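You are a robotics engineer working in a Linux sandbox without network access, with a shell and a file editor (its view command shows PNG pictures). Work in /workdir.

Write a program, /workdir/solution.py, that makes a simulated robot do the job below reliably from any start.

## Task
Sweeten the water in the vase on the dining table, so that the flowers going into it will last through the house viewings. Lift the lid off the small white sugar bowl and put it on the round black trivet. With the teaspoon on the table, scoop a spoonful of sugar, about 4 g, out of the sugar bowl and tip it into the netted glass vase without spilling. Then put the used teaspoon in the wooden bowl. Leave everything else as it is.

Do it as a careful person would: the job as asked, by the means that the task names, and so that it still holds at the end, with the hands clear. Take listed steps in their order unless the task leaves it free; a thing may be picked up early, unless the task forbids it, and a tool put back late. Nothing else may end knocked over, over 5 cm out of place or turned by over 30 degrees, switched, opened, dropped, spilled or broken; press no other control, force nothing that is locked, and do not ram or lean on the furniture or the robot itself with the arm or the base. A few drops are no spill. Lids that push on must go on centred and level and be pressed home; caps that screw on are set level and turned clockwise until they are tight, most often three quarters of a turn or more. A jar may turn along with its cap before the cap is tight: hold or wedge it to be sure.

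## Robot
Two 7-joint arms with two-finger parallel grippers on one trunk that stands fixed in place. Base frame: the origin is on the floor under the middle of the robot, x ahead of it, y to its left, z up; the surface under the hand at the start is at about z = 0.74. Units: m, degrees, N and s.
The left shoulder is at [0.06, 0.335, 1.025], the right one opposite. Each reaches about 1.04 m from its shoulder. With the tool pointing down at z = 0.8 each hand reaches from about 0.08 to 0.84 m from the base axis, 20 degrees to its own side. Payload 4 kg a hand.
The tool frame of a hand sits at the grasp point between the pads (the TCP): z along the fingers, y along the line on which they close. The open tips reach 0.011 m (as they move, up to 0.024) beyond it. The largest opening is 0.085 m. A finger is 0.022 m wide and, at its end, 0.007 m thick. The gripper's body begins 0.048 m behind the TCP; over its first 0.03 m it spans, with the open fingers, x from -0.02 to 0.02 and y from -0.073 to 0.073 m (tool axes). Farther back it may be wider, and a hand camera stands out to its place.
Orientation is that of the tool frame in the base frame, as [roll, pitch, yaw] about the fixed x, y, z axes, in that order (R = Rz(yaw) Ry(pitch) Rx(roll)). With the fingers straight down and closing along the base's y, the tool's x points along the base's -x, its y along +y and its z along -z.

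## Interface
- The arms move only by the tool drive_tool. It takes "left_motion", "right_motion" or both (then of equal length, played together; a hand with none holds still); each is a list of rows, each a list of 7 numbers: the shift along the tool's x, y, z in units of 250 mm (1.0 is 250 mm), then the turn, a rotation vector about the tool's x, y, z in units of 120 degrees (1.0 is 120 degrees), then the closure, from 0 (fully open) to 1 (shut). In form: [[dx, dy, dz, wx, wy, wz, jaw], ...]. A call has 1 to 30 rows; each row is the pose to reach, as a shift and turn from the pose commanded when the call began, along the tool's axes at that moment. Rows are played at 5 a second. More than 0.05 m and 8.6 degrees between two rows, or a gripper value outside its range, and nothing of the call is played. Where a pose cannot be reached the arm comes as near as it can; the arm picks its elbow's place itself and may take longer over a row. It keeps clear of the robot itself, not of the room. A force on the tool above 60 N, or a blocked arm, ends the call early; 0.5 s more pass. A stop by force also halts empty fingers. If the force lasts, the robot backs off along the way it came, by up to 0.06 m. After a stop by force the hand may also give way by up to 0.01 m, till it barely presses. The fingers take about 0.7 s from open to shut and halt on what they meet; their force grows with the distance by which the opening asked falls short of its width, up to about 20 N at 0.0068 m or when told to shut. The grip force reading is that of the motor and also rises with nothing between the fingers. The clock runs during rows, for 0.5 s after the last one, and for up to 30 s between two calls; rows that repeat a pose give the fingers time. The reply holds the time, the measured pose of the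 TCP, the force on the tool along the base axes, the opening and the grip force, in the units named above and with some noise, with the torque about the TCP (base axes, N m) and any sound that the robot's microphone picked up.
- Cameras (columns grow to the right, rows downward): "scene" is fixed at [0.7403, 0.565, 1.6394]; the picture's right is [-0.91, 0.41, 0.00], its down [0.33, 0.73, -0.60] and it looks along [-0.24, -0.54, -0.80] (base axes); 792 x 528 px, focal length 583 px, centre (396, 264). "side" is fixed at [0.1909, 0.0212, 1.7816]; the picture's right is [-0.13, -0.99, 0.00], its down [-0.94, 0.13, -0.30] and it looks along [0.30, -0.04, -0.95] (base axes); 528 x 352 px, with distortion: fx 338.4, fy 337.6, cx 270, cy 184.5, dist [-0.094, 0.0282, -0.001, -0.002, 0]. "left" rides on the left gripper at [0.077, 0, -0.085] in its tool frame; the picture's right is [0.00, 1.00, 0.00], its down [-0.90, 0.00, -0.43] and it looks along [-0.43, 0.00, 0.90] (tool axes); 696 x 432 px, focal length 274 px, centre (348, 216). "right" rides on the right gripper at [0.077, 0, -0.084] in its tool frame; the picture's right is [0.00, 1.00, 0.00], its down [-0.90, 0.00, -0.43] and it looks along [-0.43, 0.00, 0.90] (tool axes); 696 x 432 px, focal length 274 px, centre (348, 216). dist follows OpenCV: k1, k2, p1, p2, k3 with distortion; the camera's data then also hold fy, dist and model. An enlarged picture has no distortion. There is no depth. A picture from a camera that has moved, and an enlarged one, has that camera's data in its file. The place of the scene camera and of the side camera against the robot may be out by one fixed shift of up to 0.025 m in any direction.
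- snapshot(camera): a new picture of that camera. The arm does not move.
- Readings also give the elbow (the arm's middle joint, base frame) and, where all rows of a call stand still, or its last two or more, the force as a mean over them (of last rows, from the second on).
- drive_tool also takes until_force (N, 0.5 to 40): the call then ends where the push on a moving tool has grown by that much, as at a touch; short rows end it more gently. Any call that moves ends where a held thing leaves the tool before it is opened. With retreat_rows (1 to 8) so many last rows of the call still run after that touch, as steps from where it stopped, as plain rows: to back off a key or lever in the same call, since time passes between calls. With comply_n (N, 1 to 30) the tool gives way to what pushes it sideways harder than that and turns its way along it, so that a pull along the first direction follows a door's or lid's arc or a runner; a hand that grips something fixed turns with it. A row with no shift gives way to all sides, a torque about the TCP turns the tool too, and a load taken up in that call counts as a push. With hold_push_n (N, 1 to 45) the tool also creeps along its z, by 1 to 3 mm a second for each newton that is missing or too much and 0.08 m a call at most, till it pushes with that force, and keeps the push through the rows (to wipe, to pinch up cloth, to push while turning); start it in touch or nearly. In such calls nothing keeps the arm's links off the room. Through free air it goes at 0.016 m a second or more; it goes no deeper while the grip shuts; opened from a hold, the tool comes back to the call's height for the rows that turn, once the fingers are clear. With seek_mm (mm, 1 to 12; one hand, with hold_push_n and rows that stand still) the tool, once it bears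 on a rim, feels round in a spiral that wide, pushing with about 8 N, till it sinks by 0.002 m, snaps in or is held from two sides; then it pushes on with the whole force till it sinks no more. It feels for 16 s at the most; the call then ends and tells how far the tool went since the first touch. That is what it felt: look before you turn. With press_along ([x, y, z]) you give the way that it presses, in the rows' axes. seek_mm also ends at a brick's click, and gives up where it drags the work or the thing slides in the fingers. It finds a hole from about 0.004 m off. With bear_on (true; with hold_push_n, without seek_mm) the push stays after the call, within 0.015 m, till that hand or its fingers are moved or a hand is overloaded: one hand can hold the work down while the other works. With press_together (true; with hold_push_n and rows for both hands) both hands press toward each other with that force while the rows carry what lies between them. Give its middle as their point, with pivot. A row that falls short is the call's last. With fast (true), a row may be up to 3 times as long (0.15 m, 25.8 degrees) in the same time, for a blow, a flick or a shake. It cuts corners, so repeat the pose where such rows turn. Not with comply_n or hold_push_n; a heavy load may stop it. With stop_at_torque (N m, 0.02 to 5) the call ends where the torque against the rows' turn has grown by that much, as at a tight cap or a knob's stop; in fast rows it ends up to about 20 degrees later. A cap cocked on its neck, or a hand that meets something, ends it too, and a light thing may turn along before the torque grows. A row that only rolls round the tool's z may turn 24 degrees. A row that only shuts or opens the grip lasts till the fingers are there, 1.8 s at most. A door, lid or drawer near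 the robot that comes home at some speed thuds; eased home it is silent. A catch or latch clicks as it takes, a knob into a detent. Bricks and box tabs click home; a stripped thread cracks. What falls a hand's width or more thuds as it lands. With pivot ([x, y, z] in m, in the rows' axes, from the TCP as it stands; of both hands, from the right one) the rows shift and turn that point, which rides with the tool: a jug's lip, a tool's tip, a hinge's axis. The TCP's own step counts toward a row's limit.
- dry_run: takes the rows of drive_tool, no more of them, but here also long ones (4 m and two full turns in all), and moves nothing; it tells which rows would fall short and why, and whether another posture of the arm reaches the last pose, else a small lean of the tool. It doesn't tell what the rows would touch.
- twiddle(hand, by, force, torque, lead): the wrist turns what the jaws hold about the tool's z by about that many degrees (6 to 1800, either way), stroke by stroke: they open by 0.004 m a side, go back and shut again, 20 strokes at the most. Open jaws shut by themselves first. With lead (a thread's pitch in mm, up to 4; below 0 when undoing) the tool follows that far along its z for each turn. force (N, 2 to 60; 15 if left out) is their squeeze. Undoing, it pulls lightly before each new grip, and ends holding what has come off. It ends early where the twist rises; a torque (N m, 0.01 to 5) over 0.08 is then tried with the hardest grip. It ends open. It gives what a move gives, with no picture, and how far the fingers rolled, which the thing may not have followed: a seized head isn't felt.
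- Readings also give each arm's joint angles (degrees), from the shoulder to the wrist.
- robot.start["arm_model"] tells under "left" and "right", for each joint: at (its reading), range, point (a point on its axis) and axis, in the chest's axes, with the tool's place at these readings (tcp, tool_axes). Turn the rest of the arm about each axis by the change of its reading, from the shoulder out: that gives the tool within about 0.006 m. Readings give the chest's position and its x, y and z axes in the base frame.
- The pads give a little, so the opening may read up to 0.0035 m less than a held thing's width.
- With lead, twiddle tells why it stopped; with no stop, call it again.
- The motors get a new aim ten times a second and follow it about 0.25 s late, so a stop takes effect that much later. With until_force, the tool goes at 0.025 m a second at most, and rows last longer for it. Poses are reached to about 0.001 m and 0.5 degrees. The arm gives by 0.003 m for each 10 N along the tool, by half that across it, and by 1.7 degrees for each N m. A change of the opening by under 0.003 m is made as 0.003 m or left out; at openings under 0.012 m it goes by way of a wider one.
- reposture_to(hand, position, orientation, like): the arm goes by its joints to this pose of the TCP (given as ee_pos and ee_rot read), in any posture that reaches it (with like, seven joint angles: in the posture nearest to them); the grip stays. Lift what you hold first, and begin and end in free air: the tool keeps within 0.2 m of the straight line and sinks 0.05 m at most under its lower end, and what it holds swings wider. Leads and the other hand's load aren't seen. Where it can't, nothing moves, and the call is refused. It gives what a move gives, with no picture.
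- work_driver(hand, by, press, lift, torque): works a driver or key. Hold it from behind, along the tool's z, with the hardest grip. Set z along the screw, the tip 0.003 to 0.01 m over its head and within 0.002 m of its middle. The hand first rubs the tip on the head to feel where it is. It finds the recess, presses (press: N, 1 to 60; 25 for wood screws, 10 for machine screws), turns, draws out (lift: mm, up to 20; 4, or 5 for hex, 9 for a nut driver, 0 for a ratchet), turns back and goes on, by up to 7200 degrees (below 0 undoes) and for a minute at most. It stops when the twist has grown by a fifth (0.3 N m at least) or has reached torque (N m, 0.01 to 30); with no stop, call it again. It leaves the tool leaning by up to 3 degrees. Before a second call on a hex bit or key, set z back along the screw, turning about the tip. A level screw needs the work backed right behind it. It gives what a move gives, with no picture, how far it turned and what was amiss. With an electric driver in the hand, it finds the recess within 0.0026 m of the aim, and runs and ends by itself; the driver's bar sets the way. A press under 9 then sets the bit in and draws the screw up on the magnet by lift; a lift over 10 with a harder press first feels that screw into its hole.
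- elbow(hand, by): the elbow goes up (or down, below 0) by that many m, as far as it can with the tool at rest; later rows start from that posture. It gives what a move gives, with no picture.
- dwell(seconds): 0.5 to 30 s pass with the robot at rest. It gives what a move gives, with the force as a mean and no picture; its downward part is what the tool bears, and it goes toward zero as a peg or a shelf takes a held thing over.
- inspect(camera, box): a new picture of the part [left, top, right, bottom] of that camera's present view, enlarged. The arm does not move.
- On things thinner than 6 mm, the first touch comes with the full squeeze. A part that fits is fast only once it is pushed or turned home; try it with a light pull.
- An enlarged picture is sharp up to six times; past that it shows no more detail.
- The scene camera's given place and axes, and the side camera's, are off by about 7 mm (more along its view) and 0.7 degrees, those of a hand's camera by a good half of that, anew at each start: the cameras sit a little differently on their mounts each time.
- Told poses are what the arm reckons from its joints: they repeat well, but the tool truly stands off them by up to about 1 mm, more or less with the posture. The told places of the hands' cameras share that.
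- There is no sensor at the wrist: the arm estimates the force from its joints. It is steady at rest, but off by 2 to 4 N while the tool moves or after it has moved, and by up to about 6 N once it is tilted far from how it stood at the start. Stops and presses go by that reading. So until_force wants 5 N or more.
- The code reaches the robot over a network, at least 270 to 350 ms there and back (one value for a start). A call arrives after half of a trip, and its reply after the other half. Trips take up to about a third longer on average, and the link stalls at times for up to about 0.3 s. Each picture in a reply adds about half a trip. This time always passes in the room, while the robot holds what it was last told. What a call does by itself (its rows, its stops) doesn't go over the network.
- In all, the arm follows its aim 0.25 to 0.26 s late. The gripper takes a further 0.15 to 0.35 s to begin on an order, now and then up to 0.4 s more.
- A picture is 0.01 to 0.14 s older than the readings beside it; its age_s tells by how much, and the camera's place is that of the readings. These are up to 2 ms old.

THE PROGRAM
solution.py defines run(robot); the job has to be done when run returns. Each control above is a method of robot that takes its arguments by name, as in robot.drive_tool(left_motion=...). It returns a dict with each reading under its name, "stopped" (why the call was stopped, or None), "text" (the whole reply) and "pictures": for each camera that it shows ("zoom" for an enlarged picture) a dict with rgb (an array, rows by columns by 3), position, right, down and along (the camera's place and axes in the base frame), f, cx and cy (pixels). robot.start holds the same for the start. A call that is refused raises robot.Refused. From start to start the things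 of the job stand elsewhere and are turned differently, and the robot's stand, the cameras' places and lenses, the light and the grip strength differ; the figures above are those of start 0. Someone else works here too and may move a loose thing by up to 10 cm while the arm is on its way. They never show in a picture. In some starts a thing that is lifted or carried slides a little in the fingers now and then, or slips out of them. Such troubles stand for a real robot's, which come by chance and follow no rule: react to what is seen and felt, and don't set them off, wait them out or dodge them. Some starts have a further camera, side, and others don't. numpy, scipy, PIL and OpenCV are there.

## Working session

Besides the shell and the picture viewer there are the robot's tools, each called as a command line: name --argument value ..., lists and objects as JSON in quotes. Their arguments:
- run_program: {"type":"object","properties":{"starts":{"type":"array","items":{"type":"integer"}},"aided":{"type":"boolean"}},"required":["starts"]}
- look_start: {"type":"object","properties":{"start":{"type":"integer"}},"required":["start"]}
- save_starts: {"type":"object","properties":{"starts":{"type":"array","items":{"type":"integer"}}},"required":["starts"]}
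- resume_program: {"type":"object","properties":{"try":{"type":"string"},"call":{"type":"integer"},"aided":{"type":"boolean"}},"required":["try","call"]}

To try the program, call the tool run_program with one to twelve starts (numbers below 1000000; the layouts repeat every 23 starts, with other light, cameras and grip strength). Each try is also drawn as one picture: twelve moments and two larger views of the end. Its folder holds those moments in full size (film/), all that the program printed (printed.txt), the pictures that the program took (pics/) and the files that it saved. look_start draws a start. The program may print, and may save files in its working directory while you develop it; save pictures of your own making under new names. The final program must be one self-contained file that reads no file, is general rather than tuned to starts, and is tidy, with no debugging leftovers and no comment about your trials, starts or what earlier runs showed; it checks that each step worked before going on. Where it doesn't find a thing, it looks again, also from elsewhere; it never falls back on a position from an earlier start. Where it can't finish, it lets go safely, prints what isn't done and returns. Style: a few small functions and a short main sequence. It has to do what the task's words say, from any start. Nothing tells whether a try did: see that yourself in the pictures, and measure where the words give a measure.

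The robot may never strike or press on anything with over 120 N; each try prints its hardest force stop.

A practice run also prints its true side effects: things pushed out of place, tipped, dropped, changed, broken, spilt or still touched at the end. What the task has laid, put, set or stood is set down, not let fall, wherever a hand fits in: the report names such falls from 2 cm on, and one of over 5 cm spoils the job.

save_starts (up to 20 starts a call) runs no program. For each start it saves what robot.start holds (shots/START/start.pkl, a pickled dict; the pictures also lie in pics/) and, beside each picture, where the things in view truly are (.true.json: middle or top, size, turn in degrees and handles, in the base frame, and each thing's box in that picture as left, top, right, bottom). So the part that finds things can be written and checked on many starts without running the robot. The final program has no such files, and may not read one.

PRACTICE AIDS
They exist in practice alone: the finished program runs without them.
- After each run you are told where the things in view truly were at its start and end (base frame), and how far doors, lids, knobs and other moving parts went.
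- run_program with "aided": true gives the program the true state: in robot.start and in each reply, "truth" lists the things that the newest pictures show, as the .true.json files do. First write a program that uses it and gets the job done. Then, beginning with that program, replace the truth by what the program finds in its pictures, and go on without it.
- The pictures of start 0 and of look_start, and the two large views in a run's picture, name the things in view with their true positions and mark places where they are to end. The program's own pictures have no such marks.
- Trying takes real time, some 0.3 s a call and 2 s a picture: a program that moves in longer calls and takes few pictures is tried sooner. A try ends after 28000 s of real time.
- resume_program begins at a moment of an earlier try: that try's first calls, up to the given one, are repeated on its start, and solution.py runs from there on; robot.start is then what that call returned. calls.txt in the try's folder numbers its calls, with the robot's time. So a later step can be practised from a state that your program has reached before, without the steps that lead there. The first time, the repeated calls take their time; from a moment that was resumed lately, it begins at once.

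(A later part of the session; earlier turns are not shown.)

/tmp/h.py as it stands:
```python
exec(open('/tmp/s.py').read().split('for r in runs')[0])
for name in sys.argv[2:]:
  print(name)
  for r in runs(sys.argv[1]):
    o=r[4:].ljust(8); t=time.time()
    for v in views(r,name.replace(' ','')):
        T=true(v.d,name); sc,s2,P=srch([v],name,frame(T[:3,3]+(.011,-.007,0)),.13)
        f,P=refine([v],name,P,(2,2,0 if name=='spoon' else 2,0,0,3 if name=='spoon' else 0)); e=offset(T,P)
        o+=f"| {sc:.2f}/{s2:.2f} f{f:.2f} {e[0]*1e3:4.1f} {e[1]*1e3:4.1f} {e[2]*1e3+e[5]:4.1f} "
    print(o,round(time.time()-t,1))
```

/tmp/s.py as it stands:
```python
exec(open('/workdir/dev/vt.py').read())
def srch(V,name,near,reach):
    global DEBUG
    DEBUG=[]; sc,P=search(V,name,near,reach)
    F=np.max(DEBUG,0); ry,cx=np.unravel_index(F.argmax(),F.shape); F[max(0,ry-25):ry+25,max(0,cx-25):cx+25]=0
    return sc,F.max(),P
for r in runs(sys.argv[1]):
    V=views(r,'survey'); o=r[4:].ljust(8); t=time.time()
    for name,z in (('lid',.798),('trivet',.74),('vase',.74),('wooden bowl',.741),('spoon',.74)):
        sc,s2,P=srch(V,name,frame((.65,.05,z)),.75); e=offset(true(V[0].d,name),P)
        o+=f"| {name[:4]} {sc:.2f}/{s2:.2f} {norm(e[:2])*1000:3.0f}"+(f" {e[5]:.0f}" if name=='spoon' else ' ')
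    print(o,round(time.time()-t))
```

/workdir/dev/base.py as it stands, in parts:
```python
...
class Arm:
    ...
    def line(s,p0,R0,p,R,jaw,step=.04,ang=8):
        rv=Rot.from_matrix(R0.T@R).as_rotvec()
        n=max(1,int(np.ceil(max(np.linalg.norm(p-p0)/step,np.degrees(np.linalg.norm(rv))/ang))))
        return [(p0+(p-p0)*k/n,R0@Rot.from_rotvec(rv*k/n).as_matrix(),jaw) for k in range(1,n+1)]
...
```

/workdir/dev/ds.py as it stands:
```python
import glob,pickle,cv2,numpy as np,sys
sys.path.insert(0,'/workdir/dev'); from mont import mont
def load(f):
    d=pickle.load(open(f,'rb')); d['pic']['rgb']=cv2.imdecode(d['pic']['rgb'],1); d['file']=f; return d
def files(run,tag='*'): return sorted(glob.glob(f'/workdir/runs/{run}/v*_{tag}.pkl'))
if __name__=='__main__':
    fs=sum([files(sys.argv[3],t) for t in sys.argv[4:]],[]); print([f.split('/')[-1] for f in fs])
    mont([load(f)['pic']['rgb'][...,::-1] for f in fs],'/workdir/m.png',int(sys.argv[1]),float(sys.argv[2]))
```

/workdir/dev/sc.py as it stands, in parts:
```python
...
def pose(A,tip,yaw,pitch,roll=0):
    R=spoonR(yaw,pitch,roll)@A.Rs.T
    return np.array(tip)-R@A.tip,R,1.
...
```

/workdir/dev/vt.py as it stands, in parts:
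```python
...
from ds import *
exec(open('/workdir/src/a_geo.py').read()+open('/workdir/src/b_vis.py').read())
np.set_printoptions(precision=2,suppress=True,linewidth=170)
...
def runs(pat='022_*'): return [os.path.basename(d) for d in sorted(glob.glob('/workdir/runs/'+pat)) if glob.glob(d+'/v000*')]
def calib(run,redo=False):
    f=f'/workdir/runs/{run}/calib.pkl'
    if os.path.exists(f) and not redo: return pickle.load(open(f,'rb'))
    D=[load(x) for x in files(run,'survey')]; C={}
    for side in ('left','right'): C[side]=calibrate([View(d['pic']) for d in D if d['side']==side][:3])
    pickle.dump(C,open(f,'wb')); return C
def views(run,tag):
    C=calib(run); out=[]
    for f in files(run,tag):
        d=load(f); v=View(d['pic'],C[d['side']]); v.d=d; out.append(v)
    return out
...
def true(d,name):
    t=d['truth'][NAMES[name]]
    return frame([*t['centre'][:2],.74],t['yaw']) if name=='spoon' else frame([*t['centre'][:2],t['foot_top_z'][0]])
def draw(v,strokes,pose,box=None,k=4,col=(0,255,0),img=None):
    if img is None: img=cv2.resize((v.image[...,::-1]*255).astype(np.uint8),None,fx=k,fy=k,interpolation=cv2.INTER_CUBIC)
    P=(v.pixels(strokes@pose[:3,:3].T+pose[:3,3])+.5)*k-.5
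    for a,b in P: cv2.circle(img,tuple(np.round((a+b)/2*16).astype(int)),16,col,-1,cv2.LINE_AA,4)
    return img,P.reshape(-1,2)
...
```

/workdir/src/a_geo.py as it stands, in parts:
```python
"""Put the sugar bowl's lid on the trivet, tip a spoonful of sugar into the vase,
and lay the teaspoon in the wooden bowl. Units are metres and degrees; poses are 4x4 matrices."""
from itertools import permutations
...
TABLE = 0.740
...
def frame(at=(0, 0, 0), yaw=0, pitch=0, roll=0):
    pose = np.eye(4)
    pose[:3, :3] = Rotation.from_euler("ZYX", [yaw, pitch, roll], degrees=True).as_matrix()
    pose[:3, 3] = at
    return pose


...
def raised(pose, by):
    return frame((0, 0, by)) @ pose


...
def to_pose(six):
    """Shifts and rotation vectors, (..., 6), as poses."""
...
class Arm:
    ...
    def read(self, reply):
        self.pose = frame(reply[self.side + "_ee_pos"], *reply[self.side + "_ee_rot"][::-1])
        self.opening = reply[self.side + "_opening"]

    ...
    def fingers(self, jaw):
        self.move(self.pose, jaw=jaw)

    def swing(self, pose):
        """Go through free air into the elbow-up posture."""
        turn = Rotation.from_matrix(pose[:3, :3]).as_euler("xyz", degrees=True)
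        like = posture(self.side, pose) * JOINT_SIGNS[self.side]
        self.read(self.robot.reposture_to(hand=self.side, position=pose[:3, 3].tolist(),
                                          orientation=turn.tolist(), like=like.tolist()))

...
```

View /workdir/m.png

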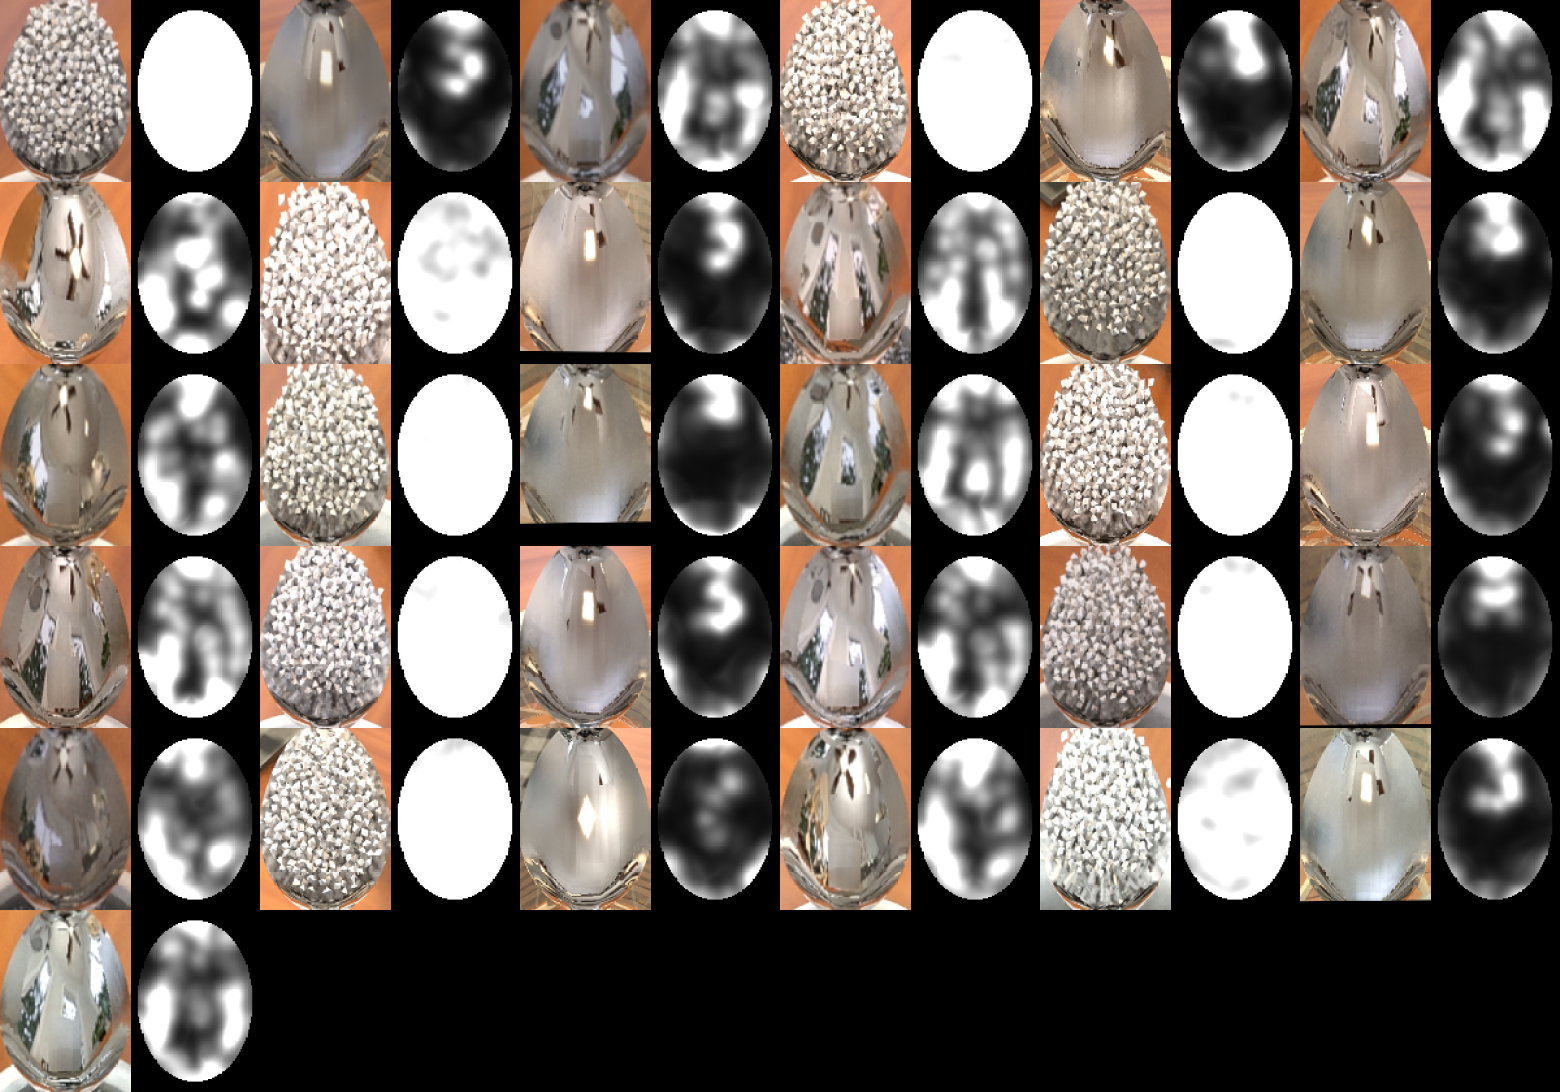

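```bash
cd /workdir && cp src/b_vis.py dev/b_vis_old.py && cp src/c_steps.py dev/c_steps_old.py && cp src/a_geo.py dev/a_geo_old.py && cat > src/b_vis.py <<'E'


def blur(image, sigma):
    return cv2.GaussianBlur(image, (0, 0), sigma)


def sample(layer, pixels):
    return map_coordinates(layer, [pixels[..., 1], pixels[..., 0]], order=1)


def placed(pose, points):
    return points @ pose[:3, :3].T + pose[:3, 3]


def edges(image, sigma):
    """Two complex layers: the direction of any edge, as twice its normal's angle, and the way
    in which the wood's orange gives way to grey. Their size tends to 1 where the edge is clear."""
    smooth = blur(image, sigma)
    layers = np.dstack([smooth, smooth[..., 2] / (smooth[..., 0] + smooth[..., 2] + .1)])
    slope = (cv2.Sobel(layers, -1, 1, 0) + 1j * cv2.Sobel(layers, -1, 0, 1)) * sigma
    colour, grey = slope[..., :3], slope[..., 3]
    return (colour ** 2).sum(-1) / ((abs(colour) ** 2).sum(-1) + .06), grey / np.hypot(abs(grey), .15)


def outline(*lines):
    """Lines as short strokes, (stroke, end, 5). A line runs anticlockwise from above; its points
    are x, y, z and the weights of the two kinds of edge."""
    return np.concatenate([np.stack([line[:-1], line[1:]], 1) for line in lines])


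def rings(*sizes):
    angle = np.linspace(0, 2 * np.pi, 61)
    return outline(*[np.c_[radius * np.cos(angle), radius * np.sin(angle), np.tile(rest, (61, 1))] for radius, *rest in sizes])


def spoon_outline():
    """Both sides of the spoon from the handle's end to the tip, from its half width and height in mm."""
    shape = np.array([
        (-69.3, 0, 2), (-68.5, 2.7, 2), (-65, 4.1, 2.2), (-55, 4.2, 2.5), (-44, 4.2, 3.2), (-32, 3.8, 5), (-19, 3.3, 7.5),
        (-6, 2.5, 10.3), (7, 1.9, 12.9), (21, 2.1, 13.8), (24.8, 4.1, 12.4), (27.8, 7.9, 11.1), (34, 12.5, 10.1),
        (42.3, 14.5, 9.4), (52.8, 13.7, 9.4), (61, 10.7, 9.6), (66.8, 7.1, 10.1), (69.8, 3.5, 10.4), (69.3, 0, 10.4)]) / 1000
    steps = np.linspace(0, len(shape) - 1, 55)
    side = np.c_[np.transpose([np.interp(steps, range(len(shape)), values) for values in shape.T]), np.ones((55, 2))]
    return outline(side[::-1], side * (1, -1, 1, 1, 1))


# The lid has no edge where the open sugar bowl has its inner one.
OUTLINE = {"lid": rings((.04, .008, 2, 2), (.0335, .006, -2, 0)), "sugar bowl": rings((.0405, .063, 1, 1), (.0335, .064, 1, -1)),
           "trivet": rings((.09, .016, 1, 0), (.081, .018, 1, 0)), "vase": rings((.0405, .195, 1, 0), (.0345, .197, 1, 0)),
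           "wooden bowl": rings((.087, .112, 1, 0), (.082, .113, 1, 0)), "spoon": spoon_outline()}
# The fit that a thing has to reach among all that is on the table, and near its known place.
LEAST_FIT = {"lid": (1.1, 1), "sugar bowl": (.7, .45), "trivet": (.45, .22), "vase": (.55, .38), "wooden bowl": (.48, .3), "spoon": (1, .6)}


class View:
    """One picture with its camera's pose."""

    def __init__(self, picture, correction):
        self.image = picture["rgb"].astype(np.float32) / 255
        self.focal, self.centre = picture["f"], np.array([picture["cx"], picture["cy"]]) - .5
        self.told = np.eye(4)
        self.told[:3] = np.transpose([picture[key] for key in ("right", "down", "along", "position")])
        self.pose = self.told @ correction

    def pixels(self, points):
        local = (points - self.pose[:3, 3]) @ self.pose[:3, :3]
        return self.centre + self.focal * local[..., :2] / np.maximum(local[..., 2:], 1e-3)

    def on_table(self, pixels):
        rays = np.c_[(pixels - self.centre) / self.focal, np.ones(len(pixels))] @ self.pose[:3, :3].T
        return self.pose[:3, 3] + rays * (TABLE + .0015 - self.pose[2, 3]) / rays[:, 2:]

    def patch(self, points):
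        return cv2.remap(blur(self.image, .7), self.pixels(points).astype(np.float32), None, cv2.INTER_LINEAR)

    def shows(self, pixels):
        """Which pixels lie in the picture and clear of the open fingers."""
        across, down = np.moveaxis((pixels - self.centre) / self.focal, -1, 0)
        clear = (down < .1 + np.maximum(abs(across) - .6, 0) * .55) | (abs(across) < .3) & (down < .62)
        return clear & (pixels > 3).all(-1) & (pixels < np.array(self.image.shape[1::-1]) - 4).all(-1)


def calibrate(views):
    """How the camera sits off its told mount: the correction that makes the views agree on the table top."""
    grid = np.mgrid[0:696:4, 0:432:4].reshape(2, -1).T.astype(float)
    pairs = [(one, other, grid[one.shows(grid) & other.shows(other.pixels(one.on_table(grid)))])
             for one, other in permutations(views, 2)]

    def mismatch(error):
        for view in views:
            view.pose = view.told @ to_pose(error * scale)
        return np.concatenate([sample(detail[one], pixels) - sample(detail[other], other.pixels(one.on_table(pixels)))
                               for one, other, pixels in pairs] + [error * .02])

    error, scale, detail = np.zeros(6), np.repeat([.001, .1], 3), {}
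    for sigma in (5, 2.5, 1.2):
        for view in views:
            red = view.image[..., 0].astype(float)
            band = blur(red, sigma) - blur(red, 3 * sigma)
            detail[view] = band / np.sqrt(blur(band ** 2, 4 * sigma) + 4e-5)
        error = least_squares(mismatch, error, loss="cauchy", f_scale=.5, max_nfev=15).x
    mismatch(error)
    return to_pose(error * scale)


def search(views, name, near, reach, cell=.002):
    """How well a thing's outline fits the views at best, within reach of a pose and at its height, and where."""
    strokes, count = OUTLINE[name], int(2 * reach / cell)
    side = np.arange(-50, count + 50) * cell - reach
    plane = np.dstack([*np.meshgrid(side, side), np.full((len(side),) * 2, strokes[..., 2].mean())]) + near[:3, 3]
    shown = np.array([view.shows(view.pixels(plane)) for view in views])
    fields = sum(np.array(edges(view.patch(plane), 1)) * mask for view, mask in zip(views, shown))
    direction, grey = (fields / np.maximum(shown.sum(0), 1) ** .75).astype(np.complex64)

    def fit(part, yaw):
        flat = (part[..., 0] + 1j * part[..., 1]) * np.exp(1j * np.radians(yaw)) / cell
        inward = 1j * np.exp(1j * np.angle(flat[:, 1] - flat[:, 0]))
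        weights = (part[:, 0, 3:] / np.c_[inward ** 2, inward]).astype(np.complex64)
        total = 0
        for middle, (for_direction, for_grey) in zip(flat.mean(1) + 50.5 + 50.5j, weights):
            window = np.s_[int(middle.imag):int(middle.imag) + count, int(middle.real):int(middle.real) + count]
            total += direction[window] * for_direction + grey[window] * for_grey
        return total.real / len(part)

    # Each quarter of the spoon has to fit, so that no mere edge or bar passes for it.
    yaws, parts = (range(0, 360, 6), np.split(strokes, 4)) if name == "spoon" else ([0], [strokes])
    found = []
    for yaw in yaws:
        weakest = np.min([fit(part, yaw) for part in parts], 0)
        row, column = np.unravel_index(weakest.argmax(), weakest.shape)
        found.append((weakest.max(), frame(near[:3, 3] + (side[column + 50], side[row + 50], 0), yaw)))
    return max(found, key=lambda one: one[0])


def match(view, fields, strokes, poses):
    """How well an outline lies on a view's edges, for each of some poses."""
    ends = view.pixels(np.einsum("pij,sej->psei", poses[:, :3, :3], strokes[..., :3]) + poses[:, None, None, :3, 3])
    inward = -1j * np.exp(1j * np.angle((ends[:, :, 1] - ends[:, :, 0]) @ (1, 1j)))
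    direction, grey = (sample(field, ends.mean(2)) for field in fields)
    return (strokes[:, 0, 3] * direction / inward ** 2 + strokes[:, 0, 4] * grey / inward).real.mean(1)


def refine(views, name, pose, slack, pivot=np.eye(4)):
    """Shift and turn a pose at a pivot on it, by the slack (mm and degrees) at most, till the outline fits best."""
    def moved(shares):
        return pose @ pivot @ inv(to_pose(shares.T * slack * np.repeat([.001, 1], 3))) @ inv(pivot)

    def misfit(shares):
        fits = [match(view, field, OUTLINE[name], moved(shares)) for view, field in zip(views, fields)]
        return .02 * (shares ** 2).sum(0) - np.mean(fits, 0)

    tries = np.random.default_rng(0).uniform(-1, 1, (150, 6))
    for sigma in (3, 1.2):
        fields = [edges(view.image, sigma * max(1, view.focal / 600)) for view in views]
        best = differential_evolution(misfit, [(-1, 1)] * 6, strategy="rand1bin", maxiter=30, tol=0, mutation=.5, recombination=.9,
                                      seed=0, polish=False, init=tries, updating="deferred", vectorized=True)
        tries = best.population
    return -best.fun, moved(best.x)
E
cat > /tmp/s3.py <<'E'
exec(open('/workdir/dev/vt.py').read())
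src=open('/workdir/src/b_vis.py').read(); i=src.index('def search('); j=src.index('def match(')
exec(src[i:j].replace("        row, column =","        DEBUG.append(weakest)\n        row, column ="))
def srch(V,name,near,reach):
    global DEBUG
    DEBUG=[]; sc,P=search(V,name,near,reach)
    F=np.max(DEBUG,0); ry,cx=np.unravel_index(F.argmax(),F.shape); F[max(0,ry-25):ry+25,max(0,cx-25):cx+25]=0
    return sc,F.max(),P
E
python3 - <<'E'
s=open('/tmp/s.py').read(); open('/tmp/s.py','w').write(open('/tmp/s3.py').read()+s[s.index('for r in runs'):])
s=open('/tmp/h.py').read().replace("(2,2,0 if name=='spoon' else 2,0,0,3 if name=='spoon' else 0)","(4,4,0,0,0,5*(name=='spoon'))"); open('/tmp/h.py','w').write(s)
s=open('/workdir/dev/vt.py').read().replace("View(d['pic']) for","View(d['pic'],np.eye(4)) for").replace("strokes@pose[:3,:3].T","strokes[...,:3]@pose[:3,:3].T"); open('/workdir/dev/vt.py','w').write(s)
E
cat > /tmp/x.py <<'E'
exec(open('/tmp/s3.py').read())
for r in runs('022_*'):
    v=views(r,'sugarbowl')[-1]; T=true(v.d,'sugar bowl'); w=views(r,'lid')[0]
    print(r,'lid-on-open-bowl %.2f'%search([v],'lid',raised(T,.058),.02)[0],'bowl-on-lid %.2f'%search([w],'sugar bowl',T,.02)[0])
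E
(python3 /tmp/s.py '02[12]_*' > /tmp/o2 &  (python3 /tmp/h.py '022_*' lid 'sugar bowl'; python3 /tmp/x.py) > /tmp/o4; wait); cat /tmp/o2 /tmp/o4
```

```text
start21 | lid 1.36/0.68   2 | triv 0.80/0.29   0 | vase 0.76/0.34   2 | wood 0.79/0.41   1 | spoo 1.60/0.84   2 -2 14
start4  | lid 1.63/0.74   3 | triv 0.70/0.32   2 | vase 0.72/0.47   1 | wood 0.67/0.28   4 | spoo 1.31/0.69   4 -2 12
start6  | lid 1.52/0.69   2 | triv 0.84/0.29   0 | vase 0.82/0.39   2 | wood 0.79/0.48   2 | spoo 1.55/0.77   0 -2 12
start0  | lid 1.36/0.71   2 | triv 0.85/0.32   0 | vase 1.09/0.44   1 | wood 0.86/0.40   3 | spoo 1.66/0.79   1 -1 12
start13 | lid 1.18/0.88   2 | triv 0.75/0.33   2 | vase 0.83/0.39   1 | wood 0.72/0.36   2 | spoo 1.40/0.71   4 2 12
start15 | lid 1.55/0.67   2 | triv 0.77/0.34   2 | vase 0.90/0.42   4 | wood 0.84/0.39   4 | spoo 1.57/0.94   4 0 13
start19 | lid 1.15/0.79   3 | triv 0.79/0.30   3 | vase 1.08/0.36   2 | wood 0.87/0.43   2 | spoo 1.83/0.83   1 0 12
start2  | lid 1.32/0.74   0 | triv 0.78/0.34   2 | vase 0.89/0.48   2 | wood 0.81/0.43   2 | spoo 1.22/0.97   3 2 12
start20 | lid 1.76/0.86   2 | triv 0.63/0.30   2 | vase 0.70/0.32   4 | wood 0.63/0.35   1 | spoo 1.40/0.67   6 4 11
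start6  | lid 1.51/0.76   2 | triv 0.83/0.32   0 | vase 1.11/0.51   2 | wood 0.87/0.30   2 | spoo 1.57/0.83   0 -2 11
start9  | lid 1.22/0.78   3 | triv 0.81/0.39   2 | vase 1.08/0.34   1 | wood 0.86/0.47   1 | spoo 1.49/0.81   5 -0 11
lid
start0  | 1.49/0.55 f1.65  0.7 -0.4  0.0 | 1.37/0.80 f1.73 -0.2  0.5  0.0  1.8
start13 | 1.35/0.47 f1.59  0.6 -1.1  0.0 | 1.27/0.82 f1.67  0.4 -1.0  0.0  1.8
start15 | 1.36/0.36 f1.58  0.6 -0.7  0.0 | 1.28/0.80 f1.62 -0.5 -1.0  0.0  1.8
start19 | 1.40/0.66 f1.52  2.2 -1.1  0.0 | 1.23/0.70 f1.54  2.3 -0.8  0.0  1.8
start2  | 1.42/0.40 f1.56 -0.0  0.4  0.0 | 1.16/0.81 f1.49 -0.3  0.1  0.0  1.8
start20 | 1.40/0.47 f1.58  1.2 -0.3  0.0 | 1.31/0.67 f1.63  1.2 -0.1  0.0  1.8
start6  | 1.38/0.45 f1.63  0.3 -0.6  0.0 | 1.33/0.79 f1.68  0.4  0.0  0.0  1.8
start9  | 1.42/0.57 f1.60 -0.8 -1.1  0.0 | 1.35/0.82 f1.70 -0.4 -0.3  0.0  1.8
sugar bowl
start0  | 0.88/0.41 f0.94 -0.8 -1.2  0.0  0.9
start13 | 0.99/0.32 f1.08 -1.5 -0.2  0.0  0.9
start15 | 0.84/0.28 f0.88 -0.5 -1.0  0.0  0.9
start19 | 0.92/0.39 f1.00 -0.4 -1.5  0.0  0.9
start2  | 0.93/0.32 f0.99 -0.6 -1.2  0.0  0.9
start20 | 0.97/0.31 f0.96  0.4 -0.6  0.0  0.9
start6  | 1.00/0.60 f1.06 -1.1  0.3  0.0  0.9
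start9  | 0.84/0.41 f0.95 -1.1 -2.7  0.0  0.9Traceback (most recent call last):
  File "/tmp/x.py", line 4, in <module>
    print(r,'lid-on-open-bowl %.2f'%search([v],'lid',raised(T,.058),.02)[0],'bowl-on-lid %.2f'%search([w],'sugar bowl',T,.02)[0])
                                    ~~~~~~^^^^^^^^^^^^^^^^^^^^^^^^^^^^^^
  File "<string>", line 25, in search
NameError: name 'DEBUG' is not defined
```

```bash
cd /workdir && sed -i 's/(.0335, .006, -2, 0)/(.0335, .006, -1, 1)/; s/(.0335, .064, 1, -1)/(.0335, .064, 1, -.5)/' src/b_vis.py && sed -i 's/^for r in runs/DEBUG=[]\nfor r in runs/' /tmp/x.py && sed -i "s/for name,z in (.*/for name,z in (('lid',.798),):/" /tmp/s.py && (python3 /tmp/s.py '02[12]_*' > /tmp/o2 &  (python3 /tmp/h.py '022_*' lid 'sugar bowl'; python3 /tmp/x.py) > /tmp/o4; wait); cat /tmp/o2 /tmp/o4
```

```text
start21 | lid 1.69/0.78   3  1
start4  | lid 1.95/0.78   3  1
start6  | lid 1.84/0.78   2  1
start0  | lid 1.52/0.73   3  1
start13 | lid 1.40/0.82   3  1
start15 | lid 1.79/0.71   2  1
start19 | lid 1.43/0.77   3  1
start2  | lid 1.54/0.82   0  1
start20 | lid 2.11/0.83   3  1
start6  | lid 1.73/0.76   3  1
start9  | lid 1.35/0.76   3  1
lid
start0  | 1.67/0.55 f1.68  0.4 -0.4  0.0 | 1.63/0.71 f1.73 -0.2  0.5  0.0  1.7
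start13 | 1.66/0.64 f1.66  0.5 -1.2  0.0 | 1.59/0.73 f1.67  0.4 -1.0  0.0  1.7
start15 | 1.66/0.50 f1.65  0.7 -0.6  0.0 | 1.58/0.71 f1.67 -0.4 -0.6  0.0  1.6
start19 | 1.64/0.60 f1.54  2.3 -1.1  0.0 | 1.55/0.61 f1.55  2.3 -0.3  0.0  1.6
start2  | 1.65/0.55 f1.64 -0.1  0.4  0.0 | 1.47/0.72 f1.56 -0.4  0.0  0.0  1.6
start20 | 1.65/0.61 f1.61  1.1  0.0  0.0 | 1.56/0.61 f1.65  1.1 -0.0  0.0  1.6
start6  | 1.63/0.47 f1.63  0.3 -0.5  0.0 | 1.60/0.70 f1.72  0.4  0.1  0.0  1.6
start9  | 1.64/0.67 f1.65 -0.9 -1.1  0.0 | 1.62/0.73 f1.71 -0.4 -0.3  0.0  1.6
sugar bowl
start0  | 0.80/0.38 f0.85 -0.8 -1.2  0.0  0.8
start13 | 0.89/0.25 f0.97 -1.5 -0.2  0.0  0.8
start15 | 0.78/0.23 f0.77 -0.4 -0.6  0.0  0.8
start19 | 0.84/0.36 f0.91 -0.4 -1.6  0.0  0.8
start2  | 0.87/0.25 f0.93 -0.4 -0.9  0.0  0.8
start20 | 0.89/0.25 f0.86  0.5 -0.7  0.0  0.8
start6  | 0.91/0.56 f0.96 -1.0  0.2  0.0  0.8
start9  | 0.77/0.39 f0.87 -0.4 -2.3  0.0  0.8
022_start0 lid-on-open-bowl 0.75 bowl-on-lid 0.96
022_start13 lid-on-open-bowl 0.79 bowl-on-lid 1.04
022_start15 lid-on-open-bowl 0.69 bowl-on-lid 1.03
022_start19 lid-on-open-bowl 0.69 bowl-on-lid 0.94
022_start2 lid-on-open-bowl 0.77 bowl-on-lid 0.98
022_start20 lid-on-open-bowl 0.73 bowl-on-lid 0.99
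022_start6 lid-on-open-bowl 0.75 bowl-on-lid 1.00
022_start9 lid-on-open-bowl 0.70 bowl-on-lid 0.99
```

```bash
cd /workdir && sed -i 's/rings((.0405, .063, 1, 1), (.0335, .064, 1, -.5))/rings((.0405, .063, .6, .6), (.0335, .064, 2, -.5))/' src/b_vis.py && python3 /tmp/h.py '02[12]_*' 'sugar bowl'; python3 /tmp/x.py
```

```text
sugar bowl
start21 | 0.89/0.38 f1.00 -0.1 -1.6  0.0  0.8
start4  | 0.90/0.38 f0.99 -1.5  1.3  0.0  0.8
start6  | 0.97/0.68 f1.05 -1.2 -1.0  0.0  0.8
start0  | 0.82/0.50 f0.87 -1.0 -1.6  0.0  0.8
start13 | 0.91/0.38 f1.02 -1.5 -0.2  0.0  0.8
start15 | 0.82/0.32 f0.81 -0.4 -0.8  0.0  0.8
start19 | 0.89/0.45 f0.97 -0.5 -1.6  0.0  0.8
start2  | 0.92/0.37 f1.00 -0.3 -0.8  0.0  0.8
start20 | 0.94/0.36 f0.95  0.5 -0.6  0.0  0.8
start6  | 0.97/0.63 f1.03 -0.9  0.2  0.0  0.8
start9  | 0.78/0.55 f0.97 -0.6 -2.2  0.0  0.8
022_start0 lid-on-open-bowl 0.75 bowl-on-lid 0.84
022_start13 lid-on-open-bowl 0.79 bowl-on-lid 0.93
022_start15 lid-on-open-bowl 0.69 bowl-on-lid 0.93
022_start19 lid-on-open-bowl 0.69 bowl-on-lid 0.83
022_start2 lid-on-open-bowl 0.77 bowl-on-lid 0.89
022_start20 lid-on-open-bowl 0.73 bowl-on-lid 0.91
022_start6 lid-on-open-bowl 0.75 bowl-on-lid 0.90
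022_start9 lid-on-open-bowl 0.70 bowl-on-lid 0.90
```

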